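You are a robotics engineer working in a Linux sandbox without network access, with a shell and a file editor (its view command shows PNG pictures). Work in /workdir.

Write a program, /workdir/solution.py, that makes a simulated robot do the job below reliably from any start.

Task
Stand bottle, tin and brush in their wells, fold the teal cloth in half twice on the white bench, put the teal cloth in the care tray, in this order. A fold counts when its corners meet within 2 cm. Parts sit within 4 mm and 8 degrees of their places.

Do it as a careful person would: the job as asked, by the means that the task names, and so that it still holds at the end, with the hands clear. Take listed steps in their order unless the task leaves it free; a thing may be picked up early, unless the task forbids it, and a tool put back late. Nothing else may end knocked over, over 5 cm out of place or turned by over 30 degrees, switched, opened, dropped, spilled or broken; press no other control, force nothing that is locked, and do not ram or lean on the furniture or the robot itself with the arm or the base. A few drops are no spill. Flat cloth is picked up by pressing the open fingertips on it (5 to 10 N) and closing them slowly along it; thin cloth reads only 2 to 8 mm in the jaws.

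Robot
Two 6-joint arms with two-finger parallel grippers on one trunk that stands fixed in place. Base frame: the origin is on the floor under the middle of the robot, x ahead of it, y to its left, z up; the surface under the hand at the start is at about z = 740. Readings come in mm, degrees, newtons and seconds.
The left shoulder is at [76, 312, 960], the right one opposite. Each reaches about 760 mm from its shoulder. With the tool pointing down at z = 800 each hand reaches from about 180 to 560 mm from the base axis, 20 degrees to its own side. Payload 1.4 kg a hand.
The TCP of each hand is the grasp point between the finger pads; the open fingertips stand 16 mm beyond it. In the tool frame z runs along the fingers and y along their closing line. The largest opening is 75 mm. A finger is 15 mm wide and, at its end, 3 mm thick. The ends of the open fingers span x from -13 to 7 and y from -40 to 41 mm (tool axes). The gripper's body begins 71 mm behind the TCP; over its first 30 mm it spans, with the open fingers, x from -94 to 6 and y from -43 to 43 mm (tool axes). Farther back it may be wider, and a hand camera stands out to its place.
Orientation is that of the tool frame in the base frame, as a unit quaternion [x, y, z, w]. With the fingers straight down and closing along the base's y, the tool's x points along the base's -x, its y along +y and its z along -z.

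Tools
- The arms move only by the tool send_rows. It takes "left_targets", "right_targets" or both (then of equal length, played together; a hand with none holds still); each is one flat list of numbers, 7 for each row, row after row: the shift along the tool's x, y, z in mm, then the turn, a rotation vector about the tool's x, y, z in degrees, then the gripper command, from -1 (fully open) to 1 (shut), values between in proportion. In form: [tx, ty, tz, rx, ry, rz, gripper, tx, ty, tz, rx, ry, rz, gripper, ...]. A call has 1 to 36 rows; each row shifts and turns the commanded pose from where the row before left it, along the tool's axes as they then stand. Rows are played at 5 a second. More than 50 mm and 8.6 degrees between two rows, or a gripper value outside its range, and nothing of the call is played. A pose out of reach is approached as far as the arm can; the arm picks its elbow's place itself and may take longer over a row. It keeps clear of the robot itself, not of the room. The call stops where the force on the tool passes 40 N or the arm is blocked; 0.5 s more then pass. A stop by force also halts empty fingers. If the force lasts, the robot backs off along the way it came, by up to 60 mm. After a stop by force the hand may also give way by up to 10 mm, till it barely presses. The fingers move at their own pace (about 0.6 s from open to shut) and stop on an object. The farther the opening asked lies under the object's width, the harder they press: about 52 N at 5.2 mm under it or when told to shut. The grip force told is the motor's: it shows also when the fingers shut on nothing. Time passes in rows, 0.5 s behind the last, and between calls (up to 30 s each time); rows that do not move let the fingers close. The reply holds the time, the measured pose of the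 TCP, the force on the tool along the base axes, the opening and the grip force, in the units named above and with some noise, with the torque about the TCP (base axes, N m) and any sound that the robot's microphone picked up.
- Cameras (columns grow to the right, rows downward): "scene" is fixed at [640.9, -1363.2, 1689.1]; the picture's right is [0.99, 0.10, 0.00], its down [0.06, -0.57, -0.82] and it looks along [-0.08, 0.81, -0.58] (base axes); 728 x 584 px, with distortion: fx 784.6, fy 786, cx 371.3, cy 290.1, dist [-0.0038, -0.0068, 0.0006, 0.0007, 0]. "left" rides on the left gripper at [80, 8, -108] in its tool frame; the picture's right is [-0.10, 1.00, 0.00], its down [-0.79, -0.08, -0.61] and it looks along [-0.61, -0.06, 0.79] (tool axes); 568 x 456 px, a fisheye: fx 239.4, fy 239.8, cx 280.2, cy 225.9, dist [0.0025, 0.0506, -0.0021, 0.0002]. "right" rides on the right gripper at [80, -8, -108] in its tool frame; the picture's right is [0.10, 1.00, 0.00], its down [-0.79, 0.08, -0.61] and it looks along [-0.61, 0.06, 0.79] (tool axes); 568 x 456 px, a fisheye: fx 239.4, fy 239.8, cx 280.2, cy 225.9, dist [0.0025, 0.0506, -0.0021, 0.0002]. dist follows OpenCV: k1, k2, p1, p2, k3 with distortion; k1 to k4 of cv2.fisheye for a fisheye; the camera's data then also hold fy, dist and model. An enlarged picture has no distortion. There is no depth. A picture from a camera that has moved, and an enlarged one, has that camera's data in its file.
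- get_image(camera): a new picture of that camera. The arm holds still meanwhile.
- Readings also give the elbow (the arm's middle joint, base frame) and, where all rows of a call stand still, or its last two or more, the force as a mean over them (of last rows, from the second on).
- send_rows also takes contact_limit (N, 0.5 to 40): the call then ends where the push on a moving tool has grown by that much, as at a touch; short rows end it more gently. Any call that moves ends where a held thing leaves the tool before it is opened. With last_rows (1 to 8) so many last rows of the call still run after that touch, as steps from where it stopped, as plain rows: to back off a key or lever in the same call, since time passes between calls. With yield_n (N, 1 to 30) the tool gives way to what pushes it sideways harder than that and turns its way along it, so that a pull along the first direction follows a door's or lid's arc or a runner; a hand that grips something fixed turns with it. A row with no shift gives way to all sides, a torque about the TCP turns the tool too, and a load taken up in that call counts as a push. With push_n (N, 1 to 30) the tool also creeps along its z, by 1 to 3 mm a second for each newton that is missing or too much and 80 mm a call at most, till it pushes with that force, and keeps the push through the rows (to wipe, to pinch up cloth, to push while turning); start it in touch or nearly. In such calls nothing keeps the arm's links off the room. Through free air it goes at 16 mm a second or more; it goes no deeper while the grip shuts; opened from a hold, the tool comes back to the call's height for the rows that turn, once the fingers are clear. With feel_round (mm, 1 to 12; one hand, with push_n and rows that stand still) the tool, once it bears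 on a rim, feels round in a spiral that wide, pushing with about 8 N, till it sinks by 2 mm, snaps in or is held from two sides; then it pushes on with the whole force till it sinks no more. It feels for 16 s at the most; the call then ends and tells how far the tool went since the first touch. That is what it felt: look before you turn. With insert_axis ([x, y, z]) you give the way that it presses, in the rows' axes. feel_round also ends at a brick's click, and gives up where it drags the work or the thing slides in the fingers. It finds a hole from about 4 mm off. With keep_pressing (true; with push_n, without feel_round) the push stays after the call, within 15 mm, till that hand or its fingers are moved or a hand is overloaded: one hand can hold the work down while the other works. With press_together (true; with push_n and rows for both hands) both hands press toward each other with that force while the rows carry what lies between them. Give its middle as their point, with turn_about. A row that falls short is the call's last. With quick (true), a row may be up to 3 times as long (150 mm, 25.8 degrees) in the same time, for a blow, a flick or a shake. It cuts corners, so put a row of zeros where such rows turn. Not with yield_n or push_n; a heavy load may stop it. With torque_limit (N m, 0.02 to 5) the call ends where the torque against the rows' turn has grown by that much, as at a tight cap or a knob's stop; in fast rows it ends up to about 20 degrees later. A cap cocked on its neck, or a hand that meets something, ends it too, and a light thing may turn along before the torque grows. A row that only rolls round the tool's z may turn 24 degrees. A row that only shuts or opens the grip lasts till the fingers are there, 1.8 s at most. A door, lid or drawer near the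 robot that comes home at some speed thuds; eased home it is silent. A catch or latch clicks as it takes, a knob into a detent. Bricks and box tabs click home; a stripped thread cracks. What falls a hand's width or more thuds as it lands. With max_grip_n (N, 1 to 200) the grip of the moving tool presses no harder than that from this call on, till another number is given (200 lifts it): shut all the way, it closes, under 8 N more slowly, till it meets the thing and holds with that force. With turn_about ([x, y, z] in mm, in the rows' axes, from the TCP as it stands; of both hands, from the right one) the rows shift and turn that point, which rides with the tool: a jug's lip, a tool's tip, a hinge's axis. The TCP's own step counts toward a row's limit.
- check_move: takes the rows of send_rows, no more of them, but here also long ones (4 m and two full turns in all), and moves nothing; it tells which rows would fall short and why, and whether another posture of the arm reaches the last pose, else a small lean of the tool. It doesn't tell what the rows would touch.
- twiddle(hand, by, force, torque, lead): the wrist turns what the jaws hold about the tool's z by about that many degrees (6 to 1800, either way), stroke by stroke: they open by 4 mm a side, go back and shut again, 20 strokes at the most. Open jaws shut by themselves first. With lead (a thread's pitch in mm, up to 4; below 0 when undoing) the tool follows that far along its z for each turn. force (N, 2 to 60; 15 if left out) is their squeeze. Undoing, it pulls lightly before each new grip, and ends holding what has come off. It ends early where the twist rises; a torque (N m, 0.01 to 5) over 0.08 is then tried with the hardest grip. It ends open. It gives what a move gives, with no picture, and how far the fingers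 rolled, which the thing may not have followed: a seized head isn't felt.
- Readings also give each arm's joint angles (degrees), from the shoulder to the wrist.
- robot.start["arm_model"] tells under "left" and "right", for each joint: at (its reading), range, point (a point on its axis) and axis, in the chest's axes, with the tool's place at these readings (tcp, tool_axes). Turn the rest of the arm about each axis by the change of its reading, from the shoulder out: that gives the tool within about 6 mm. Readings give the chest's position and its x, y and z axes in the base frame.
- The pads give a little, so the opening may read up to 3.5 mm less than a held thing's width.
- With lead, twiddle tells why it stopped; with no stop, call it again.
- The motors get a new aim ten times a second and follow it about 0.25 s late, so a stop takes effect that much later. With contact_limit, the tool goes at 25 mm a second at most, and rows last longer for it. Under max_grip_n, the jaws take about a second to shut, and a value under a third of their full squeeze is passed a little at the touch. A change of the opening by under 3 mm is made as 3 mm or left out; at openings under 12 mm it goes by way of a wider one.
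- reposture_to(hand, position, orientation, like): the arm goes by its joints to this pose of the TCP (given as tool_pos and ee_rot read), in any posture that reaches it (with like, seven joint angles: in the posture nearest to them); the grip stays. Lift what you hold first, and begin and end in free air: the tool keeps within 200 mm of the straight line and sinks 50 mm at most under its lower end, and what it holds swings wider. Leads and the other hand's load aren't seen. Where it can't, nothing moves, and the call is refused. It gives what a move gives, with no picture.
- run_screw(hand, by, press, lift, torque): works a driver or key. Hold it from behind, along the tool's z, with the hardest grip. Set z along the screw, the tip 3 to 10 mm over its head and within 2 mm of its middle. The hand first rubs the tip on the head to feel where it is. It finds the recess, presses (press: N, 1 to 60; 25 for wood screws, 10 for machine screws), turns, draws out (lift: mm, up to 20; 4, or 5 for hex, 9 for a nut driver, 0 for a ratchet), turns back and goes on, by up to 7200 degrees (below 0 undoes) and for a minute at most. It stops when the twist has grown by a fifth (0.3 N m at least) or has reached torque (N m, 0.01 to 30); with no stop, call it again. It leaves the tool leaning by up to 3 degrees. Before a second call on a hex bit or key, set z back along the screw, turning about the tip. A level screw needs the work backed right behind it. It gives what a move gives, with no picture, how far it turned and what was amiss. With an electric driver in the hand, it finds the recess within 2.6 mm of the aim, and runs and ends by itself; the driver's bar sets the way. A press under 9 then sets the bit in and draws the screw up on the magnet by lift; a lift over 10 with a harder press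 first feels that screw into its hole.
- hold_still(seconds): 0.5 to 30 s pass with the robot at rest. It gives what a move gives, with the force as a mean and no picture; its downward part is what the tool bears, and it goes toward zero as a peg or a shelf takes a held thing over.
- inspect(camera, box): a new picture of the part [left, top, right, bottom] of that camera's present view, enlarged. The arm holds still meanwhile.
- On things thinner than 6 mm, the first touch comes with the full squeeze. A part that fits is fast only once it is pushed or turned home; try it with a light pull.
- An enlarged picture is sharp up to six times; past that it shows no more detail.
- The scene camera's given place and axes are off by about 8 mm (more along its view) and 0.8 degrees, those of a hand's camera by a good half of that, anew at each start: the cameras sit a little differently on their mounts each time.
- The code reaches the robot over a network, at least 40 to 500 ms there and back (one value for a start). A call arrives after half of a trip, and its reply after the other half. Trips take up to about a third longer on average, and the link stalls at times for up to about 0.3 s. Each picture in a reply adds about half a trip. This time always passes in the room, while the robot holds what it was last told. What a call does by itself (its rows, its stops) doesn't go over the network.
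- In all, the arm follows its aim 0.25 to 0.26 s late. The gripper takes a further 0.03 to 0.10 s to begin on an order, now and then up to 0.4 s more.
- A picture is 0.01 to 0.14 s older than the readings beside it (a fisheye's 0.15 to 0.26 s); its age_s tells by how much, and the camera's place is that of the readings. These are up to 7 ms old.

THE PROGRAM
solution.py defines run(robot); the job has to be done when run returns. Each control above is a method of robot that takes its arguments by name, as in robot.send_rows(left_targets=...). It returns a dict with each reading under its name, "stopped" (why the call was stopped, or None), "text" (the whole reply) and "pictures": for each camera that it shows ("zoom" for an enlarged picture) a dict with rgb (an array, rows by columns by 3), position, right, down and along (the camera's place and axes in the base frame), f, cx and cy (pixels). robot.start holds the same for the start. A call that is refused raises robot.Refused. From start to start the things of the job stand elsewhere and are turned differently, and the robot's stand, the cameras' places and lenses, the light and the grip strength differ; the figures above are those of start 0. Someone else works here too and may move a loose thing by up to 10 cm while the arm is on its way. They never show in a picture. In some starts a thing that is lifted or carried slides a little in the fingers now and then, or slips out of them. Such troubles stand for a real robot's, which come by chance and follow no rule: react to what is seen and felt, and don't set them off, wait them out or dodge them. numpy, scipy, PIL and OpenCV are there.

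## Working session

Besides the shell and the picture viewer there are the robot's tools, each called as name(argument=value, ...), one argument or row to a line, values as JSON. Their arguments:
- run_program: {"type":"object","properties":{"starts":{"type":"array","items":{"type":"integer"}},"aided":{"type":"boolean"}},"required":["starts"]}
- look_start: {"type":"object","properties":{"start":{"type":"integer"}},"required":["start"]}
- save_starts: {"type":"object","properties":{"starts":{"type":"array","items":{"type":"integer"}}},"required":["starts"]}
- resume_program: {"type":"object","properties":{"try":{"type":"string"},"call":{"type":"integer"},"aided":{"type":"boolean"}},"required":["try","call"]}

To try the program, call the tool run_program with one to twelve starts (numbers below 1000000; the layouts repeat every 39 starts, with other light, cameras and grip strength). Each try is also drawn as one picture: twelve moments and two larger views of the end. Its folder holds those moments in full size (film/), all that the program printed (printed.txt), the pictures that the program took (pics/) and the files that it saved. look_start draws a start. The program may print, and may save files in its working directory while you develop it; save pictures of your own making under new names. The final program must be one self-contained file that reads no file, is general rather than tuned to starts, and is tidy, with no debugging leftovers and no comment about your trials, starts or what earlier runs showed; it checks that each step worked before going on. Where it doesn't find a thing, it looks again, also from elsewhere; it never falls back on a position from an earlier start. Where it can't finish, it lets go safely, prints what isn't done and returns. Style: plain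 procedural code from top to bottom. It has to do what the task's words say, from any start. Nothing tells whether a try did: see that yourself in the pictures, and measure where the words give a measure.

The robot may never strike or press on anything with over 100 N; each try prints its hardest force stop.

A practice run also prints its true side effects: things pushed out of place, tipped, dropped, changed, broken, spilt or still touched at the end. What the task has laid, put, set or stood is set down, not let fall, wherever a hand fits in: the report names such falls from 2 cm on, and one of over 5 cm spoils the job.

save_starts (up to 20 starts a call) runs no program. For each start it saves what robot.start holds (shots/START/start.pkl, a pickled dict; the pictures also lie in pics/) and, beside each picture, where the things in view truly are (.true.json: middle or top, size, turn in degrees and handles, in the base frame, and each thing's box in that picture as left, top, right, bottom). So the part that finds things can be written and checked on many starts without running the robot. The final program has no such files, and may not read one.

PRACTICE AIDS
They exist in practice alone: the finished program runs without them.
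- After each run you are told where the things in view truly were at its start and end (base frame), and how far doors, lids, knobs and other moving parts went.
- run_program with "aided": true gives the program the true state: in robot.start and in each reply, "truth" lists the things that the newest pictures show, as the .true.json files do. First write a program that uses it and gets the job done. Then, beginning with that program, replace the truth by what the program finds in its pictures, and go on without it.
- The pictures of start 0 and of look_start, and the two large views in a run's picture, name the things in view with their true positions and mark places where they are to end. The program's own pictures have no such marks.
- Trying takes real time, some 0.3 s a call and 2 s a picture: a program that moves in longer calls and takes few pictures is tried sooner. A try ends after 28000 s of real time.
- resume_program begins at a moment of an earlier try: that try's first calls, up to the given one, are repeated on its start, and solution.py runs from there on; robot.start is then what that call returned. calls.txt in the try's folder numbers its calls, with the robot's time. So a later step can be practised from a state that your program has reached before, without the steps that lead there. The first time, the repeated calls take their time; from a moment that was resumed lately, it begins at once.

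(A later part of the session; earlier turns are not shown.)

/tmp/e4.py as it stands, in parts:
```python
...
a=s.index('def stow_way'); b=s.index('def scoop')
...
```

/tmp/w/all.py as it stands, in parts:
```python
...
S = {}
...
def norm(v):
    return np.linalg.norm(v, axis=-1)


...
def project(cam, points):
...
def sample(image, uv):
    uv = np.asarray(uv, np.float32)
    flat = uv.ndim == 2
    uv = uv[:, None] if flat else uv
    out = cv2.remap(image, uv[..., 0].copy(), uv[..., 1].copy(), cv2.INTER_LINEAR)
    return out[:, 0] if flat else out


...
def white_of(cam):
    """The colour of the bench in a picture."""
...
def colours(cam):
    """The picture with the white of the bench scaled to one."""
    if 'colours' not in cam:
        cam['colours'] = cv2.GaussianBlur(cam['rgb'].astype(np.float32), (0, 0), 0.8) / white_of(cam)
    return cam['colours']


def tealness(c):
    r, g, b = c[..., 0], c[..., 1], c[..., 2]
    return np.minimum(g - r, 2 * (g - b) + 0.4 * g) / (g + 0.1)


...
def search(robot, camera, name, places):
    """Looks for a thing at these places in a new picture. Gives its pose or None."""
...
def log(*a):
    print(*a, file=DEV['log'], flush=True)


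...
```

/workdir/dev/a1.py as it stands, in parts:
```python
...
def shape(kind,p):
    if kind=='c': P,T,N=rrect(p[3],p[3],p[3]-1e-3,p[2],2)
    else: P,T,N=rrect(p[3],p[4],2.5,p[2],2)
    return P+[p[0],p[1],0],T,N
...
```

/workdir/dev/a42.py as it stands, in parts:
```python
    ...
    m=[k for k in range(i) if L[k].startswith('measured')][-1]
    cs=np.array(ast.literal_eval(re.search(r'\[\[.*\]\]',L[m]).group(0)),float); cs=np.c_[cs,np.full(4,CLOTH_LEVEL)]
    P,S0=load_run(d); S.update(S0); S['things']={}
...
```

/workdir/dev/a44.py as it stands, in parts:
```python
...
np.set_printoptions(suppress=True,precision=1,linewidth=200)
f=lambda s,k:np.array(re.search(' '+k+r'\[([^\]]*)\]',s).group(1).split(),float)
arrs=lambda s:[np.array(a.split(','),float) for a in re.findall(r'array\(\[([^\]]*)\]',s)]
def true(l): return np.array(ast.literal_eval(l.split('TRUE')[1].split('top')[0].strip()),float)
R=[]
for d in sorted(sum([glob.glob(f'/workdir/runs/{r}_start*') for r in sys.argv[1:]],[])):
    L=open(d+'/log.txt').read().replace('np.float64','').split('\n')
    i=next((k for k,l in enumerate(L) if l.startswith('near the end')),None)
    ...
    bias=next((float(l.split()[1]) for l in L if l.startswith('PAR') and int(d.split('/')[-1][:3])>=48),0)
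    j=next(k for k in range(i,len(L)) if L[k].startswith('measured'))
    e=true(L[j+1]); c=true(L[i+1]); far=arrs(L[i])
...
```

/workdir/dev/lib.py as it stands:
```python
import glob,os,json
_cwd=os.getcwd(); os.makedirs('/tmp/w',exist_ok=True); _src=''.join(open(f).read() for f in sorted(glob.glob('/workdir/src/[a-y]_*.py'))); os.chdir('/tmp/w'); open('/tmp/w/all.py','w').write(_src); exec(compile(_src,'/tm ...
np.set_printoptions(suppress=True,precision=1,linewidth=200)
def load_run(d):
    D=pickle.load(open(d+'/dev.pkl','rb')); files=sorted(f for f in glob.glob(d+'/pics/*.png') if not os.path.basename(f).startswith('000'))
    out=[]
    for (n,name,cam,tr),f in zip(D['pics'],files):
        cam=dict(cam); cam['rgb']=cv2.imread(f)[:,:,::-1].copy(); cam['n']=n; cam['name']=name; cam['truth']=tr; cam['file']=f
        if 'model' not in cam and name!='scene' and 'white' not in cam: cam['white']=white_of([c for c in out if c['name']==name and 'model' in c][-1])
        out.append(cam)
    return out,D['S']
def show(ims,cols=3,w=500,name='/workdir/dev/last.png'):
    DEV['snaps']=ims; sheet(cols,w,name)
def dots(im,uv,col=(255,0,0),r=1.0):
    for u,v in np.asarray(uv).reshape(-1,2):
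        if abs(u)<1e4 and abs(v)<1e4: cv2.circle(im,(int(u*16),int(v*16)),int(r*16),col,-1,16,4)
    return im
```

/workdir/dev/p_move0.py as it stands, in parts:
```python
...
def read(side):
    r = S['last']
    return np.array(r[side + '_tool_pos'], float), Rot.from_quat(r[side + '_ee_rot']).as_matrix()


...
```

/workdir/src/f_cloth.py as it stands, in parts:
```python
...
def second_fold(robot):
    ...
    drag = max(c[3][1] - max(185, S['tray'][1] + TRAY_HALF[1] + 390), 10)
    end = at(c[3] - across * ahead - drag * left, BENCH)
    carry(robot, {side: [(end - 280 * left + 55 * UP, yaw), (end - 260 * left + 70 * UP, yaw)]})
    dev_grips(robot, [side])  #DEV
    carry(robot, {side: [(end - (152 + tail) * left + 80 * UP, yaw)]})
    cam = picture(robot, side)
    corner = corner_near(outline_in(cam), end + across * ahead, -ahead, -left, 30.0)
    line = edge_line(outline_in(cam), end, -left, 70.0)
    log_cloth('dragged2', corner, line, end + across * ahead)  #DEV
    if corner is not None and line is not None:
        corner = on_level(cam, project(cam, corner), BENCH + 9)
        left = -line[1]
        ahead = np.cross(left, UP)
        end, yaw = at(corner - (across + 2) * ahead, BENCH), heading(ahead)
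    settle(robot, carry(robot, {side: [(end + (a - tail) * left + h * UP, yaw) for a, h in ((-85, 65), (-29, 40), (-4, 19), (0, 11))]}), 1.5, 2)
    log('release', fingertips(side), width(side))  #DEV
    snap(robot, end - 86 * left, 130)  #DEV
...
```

```bash
cd /workdir && for d in 048_start22 038_start32 048_start87 048_start61; do echo == $d; grep -A12 -B8 "^near the end" runs/$d/log.txt | grep -vE "picture|TRUE|far corner" | sed 's/np.float64//g; s/array//g; s/  */ /g' | cut -c1-150; done
```

```text
== 048_start22
tails {'left': (33.331659135545635), 'right': (29.0)}
 #75 t131.8 l n15 p[405.4 290.6 806.2] d[-0.3 -1.4 4.2] dR[-0.7 -0.1 -0.4] F[-3.9 0.8 -0.1] w2.0 g59.6 
 #75 t131.8 r n15 p[408.6 -34.7 807. ] d[-0. -1. 5.1] dR[-0.1 0.4 -0.3] F[-9.5 -8.5 -0.5] w2.0 g59.8 
near the end {'left': ([474.8, 297.1, 741.5]), 'right': ([474.3, -47.6, 741.5])}
 #78 t134.8 l n4 p[440.1 290.4 766.6] d[-1.3 -2.3 3.6] dR[-0.6 -0. -0.6] F[-6.3 0.1 1.8] w2.0 g61.1 
 #78 t134.8 r n4 p[444.3 -30.6 766.8] d[-1.2 -3. 3.5] dR[-0.4 0.3 -0.1] F[-5.3 -3.2 0.2] w2.0 g60.3 
 #79 t136.0 l n1 p[441.2 291.9 763.3] d[-1.3 -2.8 3.4] dR[-0.7 -0.2 -0.6] F[-2.1 0.9 0.3] w2.0 g60.0 
 #79 t136.0 r n1 p[446.1 -27.1 763.2] d[-0.4 -2. 2.8] dR[-0.2 0.1 -0.1] F[ 0.3 0.6 -0.1] w2.0 g60.1 
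release [([441.3, 291.8, 747.3]), ([446.2, -25.9, 747.2])] [2.0, 2.0]
 #80 t137.3 l n1 p[441.3 292.4 763.4] d[-1.2 -2.3 3.5] dR[-0.5 -0.2 -0.6] F[-2.4 1.5 -0.6] w24.1 g0.1 
 #80 t137.3 r n1 p[447.2 -27.2 764.1] d[ 0.7 -2.1 3.7] dR[-0.2 0.3 0.1] F[ 6.9 5.5 -1.6] w24.1 g0.1 
 #81 t141.1 l n14 p[475.9 291.6 809.4] d[-0.9 -1.1 -1.7] dR[-0.1 0.5 -0.1] F[ 0.2 0. -0.7] w24.1 g0.1 
 #81 t141.1 r n14 p[473.9 -34. 806. ] d[-2.6 -2.8 -5.6] dR[-0.9 1. 0.1] F[-0.3 -0.2 -0.4] w24.1 g0.1 
== 038_start32
dragged {'left': ([478.1, 329.1, 741.5]), 'right': ([477.2, -14.7, 741.5])}
 #273 t309.8 l n15 p[408.9 319.3 807.6] d[-0.4 -1.4 5.5] dR[-0.7 0.1 -0.2] F[-7.3 -0.8 0.7] w2.3 g28.7 
 #273 t309.8 r n15 p[407.4 -6.6 808.9] d[-0.9 -0.6 6.9] dR[ 0.3 0.2 -0.3] F[-7.3 -5.3 0.9] w2.3 g25.8 
near the end {'left': ([476.3, 332. , 741.5]), 'right': ([479. , -13.5, 741.5])}
 #276 t311.5 l n4 p[445.1 320.9 768.2] d[-0.6 -1.5 5.2] dR[-0.8 0.2 -0.4] F[-3.3 0. 1.2] w2.3 g29.0 
 #276 t311.5 r n4 p[447. 1. 770.1] d[-0.9 0.5 6.6] dR[ 0.4 0. -0.3] F[-4.7 -4.2 -0.2] w2.3 g25.8 
 #277 t312.3 l n1 p[448.4 321.6 764.9] d[ 2.2 -2. 6.1] dR[-0.8 -0.2 -0.6] F[1.6 1.2 0.2] w2.3 g29.1 
 #277 t312.3 r n1 p[448.8 0.8 766.2] d[0.1 0.8 8.4] dR[ 0.3 0.2 -0.4] F[-9.5 -5.9 0.8] w2.3 g25.8 
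 #278 t313.1 l n1 p[446. 322.5 761.9] d[ 2.1 -1.8 4.7] dR[-0.9 -0.3 -0.6] F[-6.8 0.6 1.5] w2.3 g29.6 
 #278 t313.1 r n1 p[449. 1.3 765.4] d[1. 1.6 9.9] dR[ 0.6 0.1 -0.4] F[1.6 0.5 1.2] w2.3 g26.3 
release [([446.1, 322.5, 745.9]), ([449. , 3.1, 749.5])] [2.3, 2.3]
 #279 t318.7 l n1 p[446.2 322.7 762.1] d[ 2.3 -1.6 4.9] dR[-0.8 -0.4 -0.4] F[ 0.8 -0.4 0.1] w24.4 g0.1 
 #279 t318.7 r n1 p[447. -0.1 760.3] d[-1. 0.2 4.8] dR[ 0.5 0.2 -0.2] F[-1. 0.7 0.1] w24.4 g0.0 
 #280 t322.3 l n14 p[479.1 321.9 811. ] d[ 0.4 -0.7 0.1] dR[-0.5 0.4 -0.1] F[-1.5 0.3 -1.2] w24.4 g0.1 
 #280 t322.3 r n14 p[480.5 -4.1 812.1] d[-0.5 -1.3 0.2] dR[-0.2 0.9 -0.2] F[ 6.6 4.5 -0.7] w24.4 g0.1 
== 048_start87
tails {'left': (34.0), 'right': (29.0)}
 #75 t120.9 l n15 p[398.9 321.9 804. ] d[-0.9 -3.6 2. ] dR[-0.7 -0.3 -0.1] F[-2.5 0.4 0.6] w2.7 g11.9 
 #75 t120.9 r n15 p[405.9 -1. 807.8] d[-0.2 0. 5.8] dR[0.4 0.3 0.1] F[ 4.7 3.4 -0.1] w2.7 g12.6 
near the end {'left': ([466.3, 335. , 741.5]), 'right': ([474.9, -10.3, 741.5])}
 #78 t124.2 l n4 p[433.5 323. 766.2] d[ 1. -1.7 3.3] dR[-0.6 -0.6 -0.8] F[-3.7 0.3 1.2] w2.7 g12.0 
 #78 t124.2 r n4 p[443.7 3.7 769.5] d[-1.9 -0.1 6.2] dR[-0. 0.6 -0.2] F[-6.2 -4.7 0.1] w2.7 g12.9 
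 #79 t125.3 l n1 p[433.4 323.2 763.4] d[ 1.8 -3. 3.2] dR[-0.9 -0.5 -0.8] F[-1.2 0.9 0.4] w2.7 g12.0 
 #79 t125.3 r n1 p[446.7 5. 762.9] d[-0.6 1. 4.9] dR[ 0.4 0.5 -0. ] F[ 3.6 2.8 -0.6] w2.7 g13.2 
 #80 t126.4 l n1 p[432.7 324.1 762.8] d[ 1.9 -3.4 2.9] dR[-1. -0.4 -0.5] F[-0.6 1.3 0.8] w2.7 g11.7 
 #80 t126.4 r n1 p[446.3 4.5 762.5] d[-0.1 1.5 4.1] dR[0.6 0.5 0.1] F[ 8.1 7.4 -1.4] w2.7 g12.9 
release [([432.7, 324. , 746.8]), ([446.2, 5.7, 746.5])] [2.7, 2.7]
 #81 t127.8 l n1 p[433.4 324.6 763.1] d[ 2.6 -2.9 3.2] dR[-0.9 -0.4 -0.3] F[-1.5 -0.1 1.4] w23.7 g0.0 
 #81 t127.8 r n1 p[446.1 4.4 762.2] d[-0.3 1.4 3.8] dR[0.5 0.6 0.1] F[-1.8 -1.3 0.1] w23.7 g0.1 
 #82 t131.8 l n15 p[467.9 324. 809.7] d[-0.6 -1.6 -1.4] dR[-0.7 0.1 0.1] F[-0.2 -0.1 -0.6] w23.7 g0.0 
 #82 t131.8 r n15 p[475.6 1.1 810. ] d[-1.1 -0.1 -1.7] dR[-0.2 0.9 0.3] F[ 3.3 2.1 -0.9] w23.7 g0.1 
== 048_start61
tails {'left': (37.245682519519676), 'right': (29.0)}
 #61 t104.0 l n15 p[391.8 290.8 807.4] d[-0.4 -2.1 5.4] dR[-0.7 -0.3 -0. ] F[-3. -0.1 1.3] w2.9 g6.8 
 #61 t104.0 r n15 p[406.5 -34.3 805.9] d[ 0. -0.9 4. ] dR[0.3 0.7 0.2] F[-9. -6.3 0.1] w2.6 g13.6 
near the end {'left': ([466. , 299.4, 741.5]), 'right': ([473.2, -46.7, 741.5])}
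 #64 t107.2 l n4 p[428.9 293.2 767. ] d[ 0.1 -0.6 4.1] dR[-0.5 -0.3 -0.2] F[-4.6 1. 1.3] w2.9 g6.4 
 #64 t107.2 r n4 p[443.2 -31.5 765.8] d[-0.8 0.9 2.8] dR[0.6 0.4 0.1] F[-4.7 -3. 0.2] w2.6 g13.1 
 #65 t108.5 l n1 p[429.8 292.9 763.5] d[ 1. -1.5 3.9] dR[-0.6 -0.2 -0.1] F[-4.8 1.3 1.1] w2.9 g5.8 
 #65 t108.5 r n1 p[443.9 -31.1 763.8] d[-0.7 2.1 3.2] dR[0.9 0.9 0.2] F[-4.3 -3.5 0.7] w2.6 g13.8 
 #66 t109.8 r n1 p[444.6 -33. 761.6] d[-0.1 1.3 1.7] dR[0.8 0.9 0.2] F[ 5.9 4.1 -0.7] w2.6 g13.3 
release [([430.2, 292.8, 747.7]), ([444.5, -33. , 745.6])] [2.9, 2.6]
 #67 t111.2 l n1 p[430.4 293.7 764. ] d[ 1.6 -0.6 4.4] dR[-0.6 -0.2 -0.1] F[-1.1 0.3 0.5] w23.8 g0.1 
 #67 t111.2 r n1 p[443.2 -33.8 759.6] d[-1.5 0.5 -0.2] dR[0.4 1. 0.2] F[ 2.2 0.8 -0.5] w23.7 g0.0 
 #68 t115.4 l n15 p[467.9 293.8 810.9] d[-0.2 -0.8 -0.1] dR[-0.3 0.2 0.2] F[-2.4 -0.4 -0.5] w23.8 g0.2 
 #68 t115.4 r n15 p[474.3 -29.1 809.6] d[-0.6 0.3 -2.1] dR[-0.1 1. 0.1] F[12.5 7.6 -0.2] w23.7 g0.1 
```

```bash
cd /workdir && cat > dev/a45.py <<'EOF'
import glob,re,sys,ast,numpy as np
np.set_printoptions(suppress=True,precision=1,linewidth=200)
f=lambda s,k:np.array(re.search(' '+k+r'\[([^\]]*)\]',s).group(1).split(),float)
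arrs=lambda s:[np.array(a.split(','),float) for a in re.findall(r'array\(\[([^\]]*)\]',s)]
def true(l): return np.array(ast.literal_eval(l.split('TRUE')[1].split('top')[0].strip()),float)
R=[]
for d in sorted(sum([glob.glob(f'/workdir/runs/{r}_start*') for r in sys.argv[1:]],[])):
    L=open(d+'/log.txt').read().replace('np.float64','').split('\n')
    i=next((k for k,l in enumerate(L) if l.startswith('dragged2')),None)
    if i is None: continue
    j=next(k for k in range(i,len(L)) if L[k].startswith('measured'))
    m=[k for k in range(i) if L[k].startswith('measured')][-1]
    pk=[k for k in range(m,i) if L[k].startswith('pressed')]; pin=[k for k in range(i) if L[k].startswith('PINCH')][-1]
    pl=float(re.findall(r'[-\d.]+',L[pin])[2])
    if not 3.7<pl<7.5: continue
    t0,e=true(L[m+1]),true(L[j+1]); cs=np.array(ast.literal_eval(re.search(r'\[\[.*\]\]',L[m]).group(0)),float)+.5
    lf=(t0[3]-t0[2])/np.linalg.norm(t0[3]-t0[2]); ah=np.array([lf[1],-lf[0],0])
    p0=f([l for l in L[pk[-1]-4:pk[-1]] if ' l n' in l][-1],'p'); p1=f([l for l in L[pin-4:pin] if ' l n' in l][-1],'p')
    r=next(k for k in range(i,len(L)) if L[k].startswith('release')); rel=np.array(re.search(r'\[([^\]]*)\]',L[r]).group(1).split(),float)
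    a0=(t0[2]-p0)@ah; a1=(e[3]-rel)@ah
    out=[(e[2]-e[3])@ah,(e[1]-e[3])@ah-(t0[1]-t0[2])@ah,(e[2]-e[3])@lf,(e[1]-e[3])@lf,a0,(p1-p0)@ah,a1,a0-a1,(cs[2]-t0[2,:2])@ah[:2],(e[3]-rel)@lf,(t0[1]-t0[2])@lf,len(pk),p0[2]-756,np.degrees(np.arctan2(ah[1],ah[0]))]
    R.append(out); print(d.split('/')[-1].replace('start',''),np.array(out))
R=np.array(R); print(R.mean(0),R.std(0))
for o in range(4): print(np.round([np.corrcoef(R[:,o],R[:,k])[0,1] for k in range(R.shape[1])],2).tolist())
EOF
python3 dev/a45.py 035 038 048
```

```text
035_1 [14.8 19.7 -3.8  0.2 81.7  2.3 70.4 11.4  0.4 33.4  5.3  1.   3.9  3.2]
035_16 [ 1.   5.  -1.   6.  76.3  3.5 71.9  4.3  0.6 34.   6.3  1.   4.3  2.5]
035_18 [ 8.8 10.  -3.5  4.7 80.8  1.7 73.3  7.5  1.6 35.8  5.2  1.   1.3  3. ]
035_26 [-2.9  1.8  6.1  3.  78.6  4.4 75.5  3.1  0.5 40.  14.   1.   0.   1. ]
035_29 [ 2.2  7.4  3.9 11.9 75.5  2.8 70.8  4.8  0.5 33.5  4.3  1.   4.3  3. ]
035_36 [ 1.9  3.3 -1.1  9.  77.1  3.4 74.9  2.2  1.5 35.4  4.2  1.   1.7  3. ]
035_38 [10.9 10.2 -2.7  9.7 83.3  2.2 73.1 10.1  0.5 34.5  6.3  1.   1.5  3.5]
035_5 [ 7.9 12.9 -2.5  5.6 82.7  2.1 73.   9.7 -0.5 39.8  7.3  1.   0.1  3.3]
035_6 [ 3.8  9.6 -4.2  0.7 82.8  2.1 76.4  6.4  0.5 43.2  8.3  1.   1.6  3.2]
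035_7 [11.9 16.1 -2.3  7.7 80.5  1.  75.   5.5  0.5 34.6  5.2  1.   2.4  1.5]
038_1 [10.  18.   2.9  9.9 90.9  2.2 85.3  5.6 -7.5 29.7  6.   1.   2.7  0.3]
038_11 [-1.6  5.5  8.1 14.2 78.2  3.  78.5 -0.3  0.6 33.   4.5  1.   2.5  2.7]
038_14 [ 6.1 10.2  1.7  7.8 82.1  2.2 72.5  9.7  0.5 38.8  4.3  1.   1.4  2.5]
038_15 [ 5.1  8.2  4.9 16.  73.7  1.8 74.5 -0.7  0.5 33.   2.1  1.   2.3  1. ]
038_19 [ 5.  12.1 -1.2  5.9 81.5  2.9 76.9  4.7  0.5 37.1  4.4  1.   3.6  2.2]
038_24 [ 6.   9.  -0.  12.  80.8  1.5 76.1  4.7  0.5 32.4  7.   1.   0.4  0.3]
038_26 [-8.1 -6.6 -0.3  3.  71.6  5.2 79.3 -7.7 -0.5 38.7  9.5  1.   0.8  4.7]
038_38 [ 5.  12.2  0.7  7.9 82.5  2.5 75.6  6.9 -0.5 36.8  4.5  1.   1.5  3. ]
038_7 [ 4.4 15.3  9.8 11.7 78.   0.6 74.2  3.8  2.4 35.3  5.3  1.   2.1  2.2]
048_100 [-6.1 -9.1 -3.9  3.3 81.5  1.6 85.5 -3.9  0.5 42.6  7.2  1.   4.4  1. ]
048_109 [-3.   1.  -1.9  7.1 81.8  2.3 79.1  2.8 -0.5 37.1  7.1  2.   6.   1.2]
048_113 [  5.3  12.2 -10.4  -5.5  81.3   2.3  73.8   7.5   0.5  42.4   6.4   1.    4.2   4.2]
048_70 [ 2.   5.  -0.1 10.1 81.6  1.2 78.8  2.8  0.5 36.   9.4  3.   5.3  2.7]
048_87 [ 0.9 -2.1 -2.  10.2 81.1  1.7 80.7  0.4  0.5 37.1 13.1  3.   3.4  1.8]
[ 3.8  7.8 -0.1  7.2 80.2  2.4 76.   4.2  0.2 36.4  6.5  1.2  2.6  2.4] [5.5 7.  4.3 4.7 3.7 1.  3.9 4.4 1.7 3.4 2.7 0.6 1.6 1.1]
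[1.0, 0.9, -0.2, 0.01, 0.49, -0.5, -0.46, 0.82, -0.15, -0.4, -0.42, -0.21, -0.15, 0.01]
[0.9, 1.0, 0.03, 0.01, 0.45, -0.41, -0.47, 0.79, -0.21, -0.39, -0.48, -0.33, -0.13, 0.02]
[-0.2, 0.03, 1.0, 0.71, -0.28, 0.06, 0.03, -0.26, -0.04, -0.46, -0.1, -0.09, -0.23, -0.35]
[0.01, 0.01, 0.71, 1.0, -0.15, -0.27, 0.09, -0.21, -0.04, -0.69, -0.3, 0.18, -0.06, -0.43]
```

```bash
cd /workdir && python3 - <<'EOF'
import re
s=open('dev/a45.py').read()
s=s.replace("    R.append(out)","""    g=true(L[i+1]); cn=arrs(L[i])
    out=[(e[3]-t0[3])@ah,(e[3]-g[3])@ah,(e[3]-g[3])@lf,(e[3]-t0[3])@lf,(cs[3]-t0[3,:2])@ah[:2],(cs[3]-t0[3,:2])@lf[:2],(cn[0]-g[3])@ah,(cn[0]-g[3])@lf,(cn[1]-g[3])@lf,(cn[3]-g[3])@ah,(cn[3]-g[3])@lf,(rel-cn[1])@lf,np.degrees(np.arcsin(cn[2]@ah))] if len(cn)==4 else [np.nan]*13
    R.append(out)""").replace("print(R.mean(0),R.std(0))","print(np.nanmean(R,0),np.nanstd(R,0))").split('for o in range(4)')[0]
exec(compile(s.replace('sys.argv[1:]',"['035','038','048']"),'x','exec'))
EOF
```

```text
035_1 [nan nan nan nan nan nan nan nan nan nan nan nan nan]
035_16 [nan nan nan nan nan nan nan nan nan nan nan nan nan]
035_18 [nan nan nan nan nan nan nan nan nan nan nan nan nan]
035_26 [nan nan nan nan nan nan nan nan nan nan nan nan nan]
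035_29 [nan nan nan nan nan nan nan nan nan nan nan nan nan]
035_36 [nan nan nan nan nan nan nan nan nan nan nan nan nan]
035_38 [nan nan nan nan nan nan nan nan nan nan nan nan nan]
035_5 [nan nan nan nan nan nan nan nan nan nan nan nan nan]
035_6 [nan nan nan nan nan nan nan nan nan nan nan nan nan]
035_7 [nan nan nan nan nan nan nan nan nan nan nan nan nan]
038_1 [nan nan nan nan nan nan nan nan nan nan nan nan nan]
038_11 [nan nan nan nan nan nan nan nan nan nan nan nan nan]
038_14 [nan nan nan nan nan nan nan nan nan nan nan nan nan]
038_15 [nan nan nan nan nan nan nan nan nan nan nan nan nan]
038_19 [nan nan nan nan nan nan nan nan nan nan nan nan nan]
038_24 [nan nan nan nan nan nan nan nan nan nan nan nan nan]
038_26 [nan nan nan nan nan nan nan nan nan nan nan nan nan]
038_38 [nan nan nan nan nan nan nan nan nan nan nan nan nan]
038_7 [nan nan nan nan nan nan nan nan nan nan nan nan nan]
048_100 [nan nan nan nan nan nan nan nan nan nan nan nan nan]
048_109 [nan nan nan nan nan nan nan nan nan nan nan nan nan]
048_113 [nan nan nan nan nan nan nan nan nan nan nan nan nan]
048_70 [nan nan nan nan nan nan nan nan nan nan nan nan nan]
048_87 [nan nan nan nan nan nan nan nan nan nan nan nan nan]
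[nan nan nan nan nan nan nan nan nan nan nan nan nan] [nan nan nan nan nan nan nan nan nan nan nan nan nan]x:25: RuntimeWarning: Mean of empty slice
numpy/lib/_nanfunctions_impl.py:2015: RuntimeWarning: Degrees of freedom <= 0 for slice.
  var = nanvar(a, axis=axis, dtype=dtype, out=out, ddof=ddof,
```

```bash
cd /workdir && grep -h -A1 "^dragged2" runs/048_start100/log.txt; python3 - <<'EOF'
import re
s=open('dev/a45.py').read()
s=s.replace("    R.append(out)","""    g=true(L[i+1]); cn=[np.array(a.replace(',',' ').split(),float) for a in re.findall(r'\\[([^\\]]*)\\]',L[i])]
    out=[(e[3]-t0[3])@ah,(e[3]-g[3])@ah,(e[3]-g[3])@lf,(e[3]-t0[3])@lf,(cs[3]-t0[3,:2])@ah[:2],(cs[3]-t0[3,:2])@lf[:2],(cn[0]-g[3])@ah,(cn[0]-g[3])@lf,(cn[1]-g[3])@lf,(cn[3]-g[3])@ah,(cn[3]-g[3])@lf,(rel-cn[1])@lf,(rel-cn[0])@ah] if len(cn)==4 else [np.nan]*13
    R.append(out)""").replace("print(R.mean(0),R.std(0))","print(np.nanmean(R,0),np.nanstd(R,0))").split('for o in range(4)')[0]
exec(compile(s.replace('sys.argv[1:]',"['035','038','048']"),'x','exec'))
EOF
```

```text
dragged2 [470.6 291.3 741.5] (array([380.2, 279.2, 741.5]), array([ 0.1, -1. , -0. ])) [462.3 276.8 740. ]
   TRUE [[461, 283, 752], [437, 87, 850], [445, 54, 813], [464, 284, 741]] top 850.0 open 0.36 d03 11 d12 50 d01 221 d23 242 d02 238 d13 227
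035_1 [ 10.8  -1.    0.1 -94.7   0.7   3.5  18.8  10.5  -0.9 -12.4 -15.2 -32.4 -90.2]
035_16 [  8.1   0.    1.  -90.4   3.5   0.3  18.9   7.   -0.4  -7.1 -17.7 -32.6 -90.8]
035_18 [  9.    0.    0.  -96.6  -0.4   2.5  16.    8.4  -2.4 -10.8 -14.4 -33.5 -89.2]
035_26 [  3.1   0.    0.  -54.1   0.5   0.5  12.2   2.8  -4.7  -2.8 -21.1 -35.3 -87.7]
035_29 [  2.   -1.    0.1 -57.2   0.6   1.5  17.5  10.    0.6  -3.8 -20.4 -34.1 -89.3]
035_36 [ 11.1   0.    0.  -93.7   1.6   2.4  15.4   8.   -2.  -11.  -19.3 -33.4 -90.3]
035_38 [  5.    0.    0.  -82.5   0.7   2.5  15.7   8.8  -1.6  -6.2 -25.6 -32.9 -88.8]
035_5 [  4.7   0.1   1.  -91.4   3.8   5.3  14.9   7.5  -4.5  -2.8 -16.8 -34.3 -87.8]
035_6 [   0.5    0.1    2.  -100.2    0.7    3.5   10.8    6.7   -3.8   -1.6  -15.8  -37.5  -87.1]
035_7 [  0.8   0.    0.  -44.   -2.5   1.6  15.1   8.3  -3.3  -3.7 -22.7 -31.4 -90.2]
038_1 [  4.4  -1.    0.  -96.  -17.5   6.6   2.1  16.3   1.  -21.5 -10.9 -30.7 -88.4]
038_11 [  9.6   1.   -1.  -95.5   0.5   0.5  13.7   7.7  -1.8 -10.4 -14.5 -32.2 -91.2]
038_14 [  8.1  -1.8   5.1 -90.4   1.6   2.4  15.7   9.7  -3.7  -9.4 -14.6 -30.  -90. ]
038_15 [ 10.6   0.    1.  -82.2   2.5   1.5  19.8   7.3  -0.8 -10.3 -21.8 -31.2 -94.3]
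038_19 [ -0.4   0.    0.  -11.    0.5  -0.5  12.2   6.   -3.9   0.9 -11.5 -33.2 -89.1]
038_24 [ -0.1   0.    0.  -11.    0.5   0.5  12.4  11.8  -1.4   0.7   1.  -30.9 -88.5]
038_26 [  4.9  -2.    0.2 -62.6   0.5   0.5   9.3  -1.2  -0.1  -9.3 -22.3 -38.4 -90.6]
038_38 [  2.1   0.1   1.  -93.2   0.5   0.5  13.5   7.8  -4.1  -4.3 -15.8 -31.7 -89.1]
038_7 [  0.4  -1.    0.  -42.   -1.5   0.6  14.9   7.9  -3.4  -4.2 -25.6 -31.9 -90.1]
048_100 [  0.9   0.    1.   -8.   -1.4   8.5   6.7   7.2  -3.3  -1.8  -7.2 -38.3 -92.2]
048_109 [ -0.3  -1.    0.  -13.    0.5  -0.5  11.1  10.3  -1.   -0.3   2.2 -36.1 -91.2]
048_113 [ -1.6   0.    0.   -7.9   1.7   2.4  15.3   7.   -3.3   2.7 -17.9 -39.1 -89. ]
048_70 [ -0.4   0.    0.   -9.   -1.2   6.6  11.   12.4  -0.   -0.9   1.7 -36.  -89.8]
048_87 [ -0.3   0.    0.  -10.    0.5   0.5  10.1  10.9  -1.4   0.6   0.2 -35.7 -90.8]
[  3.9  -0.3   0.5 -59.9  -0.1   2.2  13.5   8.3  -2.1  -5.4 -14.4 -33.9 -89.8] [ 4.1  0.7  1.1 35.9  3.9  2.3  3.9  3.2  1.6  5.5  8.3  2.6  1.5]
```

```bash
cd /workdir && cat > dev/a46.py <<'EOF'
exec(open('/workdir/dev/lib.py').read())
import sys,re,ast
np.set_printoptions(precision=2)
ims=[]
for d in sorted(glob.glob('runs/048_start*')+glob.glob('runs/038_start*')):
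    L=open(d+'/log.txt').read().split('\n')
    i=next((k for k,l in enumerate(L) if l.startswith('STOW')),None)
    if i is None: continue
    j=next(k for k in range(i,len(L)) if L[k].startswith('hover'))
    pt=np.array(re.search(r'\[([^\]]*)\]',L[i]).group(1).split(),float)
    P,S0=load_run(d); S.update(S0); S['things']={}
    c=[c for c in P if c['n']==int(L[j-1].split('#')[1].split()[0])][0]
    pickle.dump((c,pt),open('/tmp/w/st_%s.pkl'%d[5:],'wb'))
    pts=pt+np.arange(-12,16,3)[:,None]*np.array([0,1.,0]); v=sample(colours(c),project(c,pts))
    print(d[5:],white_of(c),'teal',tealness(v),'red',v[:,0])
    u,v=project(c,pt).astype(int); ims.append(c['rgb'][max(v-50,0):v+50,u-60:u+60].copy())
show(ims,7,240)
EOF
python3 dev/a46.py
```

```text
038_start1 [192. 185. 176.] teal [0.01 0.03 0.24 0.39 0.42 0.44 0.42 0.43 0.42 0.41] red [0.59 0.54 0.42 0.29 0.23 0.2  0.19 0.2  0.2  0.2 ]
038_start11 [216. 210. 205.] teal [0.02 0.02 0.06 0.28 0.38 0.41 0.44 0.42 0.42 0.43] red [0.68 0.63 0.59 0.44 0.33 0.26 0.23 0.22 0.21 0.21]
038_start14 [228. 205. 189.] teal [0.02 0.02 0.02 0.18 0.34 0.4  0.41 0.42 0.42 0.42] red [0.62 0.56 0.52 0.47 0.36 0.28 0.23 0.21 0.2  0.2 ]
038_start15 [227. 222. 215.] teal [0.03 0.03 0.03 0.18 0.35 0.34 0.4  0.43 0.38 0.42] red [0.66 0.63 0.55 0.5  0.36 0.27 0.24 0.22 0.21 0.21]
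038_start19 [255. 255. 255.] teal [0.   0.04 0.24 0.33 0.36 0.37 0.35 0.33 0.32 0.29] red [0.8  0.75 0.6  0.48 0.42 0.39 0.4  0.4  0.39 0.39]
038_start24 [212. 206. 205.] teal [-0.   -0.    0.09  0.33  0.42  0.45  0.47  0.45  0.45  0.43] red [0.77 0.73 0.62 0.41 0.33 0.3  0.28 0.27 0.27 0.27]
038_start26 [239. 229. 222.] teal [0.03 0.37 0.38 0.38 0.39 0.38 0.39 0.4  0.39 0.39] red [0.69 0.32 0.26 0.22 0.2  0.2  0.2  0.2  0.18 0.18]
038_start38 [212. 214. 213.] teal [0.06 0.07 0.09 0.27 0.31 0.35 0.34 0.34 0.35 0.38] red [0.58 0.53 0.5  0.48 0.34 0.27 0.24 0.22 0.21 0.2 ]
038_start7 [216. 211. 216.] teal [0.04 0.05 0.23 0.31 0.34 0.36 0.36 0.37 0.38 0.38] red [0.58 0.52 0.47 0.35 0.3  0.25 0.23 0.2  0.2  0.19]
048_start100 [234. 230. 224.] teal [0.03 0.05 0.26 0.4  0.4  0.43 0.42 0.41 0.41 0.43] red [0.63 0.6  0.42 0.26 0.25 0.22 0.22 0.21 0.21 0.21]
048_start109 [202. 208. 206.] teal [0.01 0.01 0.18 0.23 0.27 0.29 0.3  0.3  0.3  0.31] red [0.76 0.75 0.56 0.51 0.44 0.4  0.37 0.35 0.35 0.34]
048_start113 [183. 169. 162.] teal [0.01 0.02 0.02 0.17 0.39 0.39 0.42 0.43 0.41 0.42] red [0.67 0.61 0.54 0.4  0.26 0.24 0.23 0.23 0.23 0.22]
048_start22 [245. 237. 229.] teal [0.02 0.02 0.01 0.11 0.28 0.36 0.4  0.39 0.4  0.39] red [0.69 0.66 0.62 0.57 0.45 0.36 0.3  0.28 0.26 0.26]
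048_start31 [183. 171. 161.] teal [0.01 0.01 0.02 0.14 0.29 0.35 0.37 0.39 0.4  0.41] red [0.69 0.65 0.6  0.53 0.41 0.34 0.31 0.28 0.27 0.25]
048_start35 [248. 252. 254.] teal [0.02 0.02 0.02 0.04 0.23 0.33 0.35 0.35 0.36 0.36] red [0.69 0.65 0.62 0.58 0.47 0.37 0.31 0.27 0.26 0.26]
048_start48 [178. 175. 169.] teal [0.01 0.   0.01 0.11 0.28 0.33 0.36 0.36 0.37 0.38] red [0.83 0.83 0.8  0.7  0.53 0.43 0.35 0.3  0.28 0.27]
048_start61 [204. 193. 183.] teal [0.01 0.   0.13 0.28 0.33 0.34 0.34 0.34 0.34 0.32] red [0.66 0.64 0.53 0.41 0.35 0.32 0.31 0.3  0.3  0.3 ]
048_start70 [255. 255. 255.] teal [-0.01 -0.01  0.17  0.22  0.25  0.26  0.27  0.28  0.29  0.29] red [0.96 0.89 0.66 0.59 0.54 0.5  0.47 0.45 0.43 0.43]
048_start87 [170. 163. 157.] teal [0.01 0.01 0.1  0.3  0.35 0.36 0.36 0.37 0.38 0.35] red [0.75 0.71 0.58 0.36 0.29 0.27 0.26 0.25 0.23 0.24]
048_start9 [184. 181. 178.] teal [0.01 0.01 0.01 0.05 0.35 0.39 0.37 0.38 0.39 0.37] red [0.76 0.72 0.67 0.59 0.34 0.25 0.24 0.24 0.23 0.23]
```

View /workdir/dev/last.png

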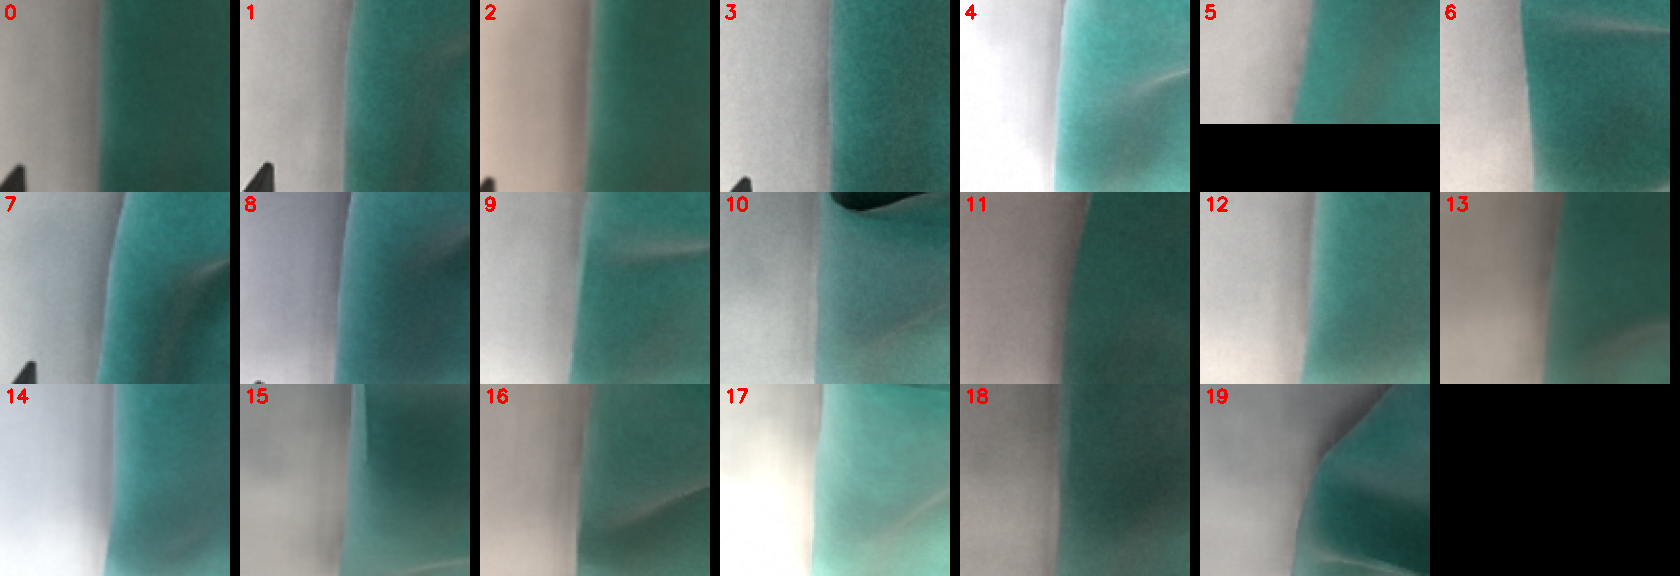

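```bash
cd /workdir; wc -l src/*.py; cat dev/mk.sh dev/v.sh; cat dev/m20.py; cat dev/m28.py
```

```text
   155 src/a_kin.py
   170 src/b_move.py
   176 src/c_see.py
   376 src/d_survey.py
   245 src/e_plan.py
   238 src/e_things.py
   295 src/e_wells.py
   488 src/f_cloth.py
    43 src/g_run.py
   155 src/y_dev.py
  2341 total
#!/bin/bash
# dev build: parts + dev helpers + given main
cd /workdir; cat src/[a-x]_*.py src/y_dev.py "$@" > solution.py; python3 -m py_compile solution.py && wc -l solution.py
#!/bin/bash
cd /workdir; echo -e "\n\nVAR = $2" > dev/var.py; dev/mk.sh dev/saved.py dev/var.py dev/f2.py dev/$1.py > /dev/null


job = run


def run(robot):
    try:
        job(robot)
    finally:
        finish_dev()


def run(robot):
    import os, re
    n = int(re.search(r'start(\d+)', os.getcwd()).group(1)); k = n // 39
    try:
        begin(robot)
        assert get_bearings(robot)
        log_cloth('surveyed')
        DEV['bias'] = VAR[k % len(VAR)]
        log('PAR', DEV['bias'])
        say('done', fold_and_stow(robot))
        let_go(robot)
    finally:
        finish_dev()
```

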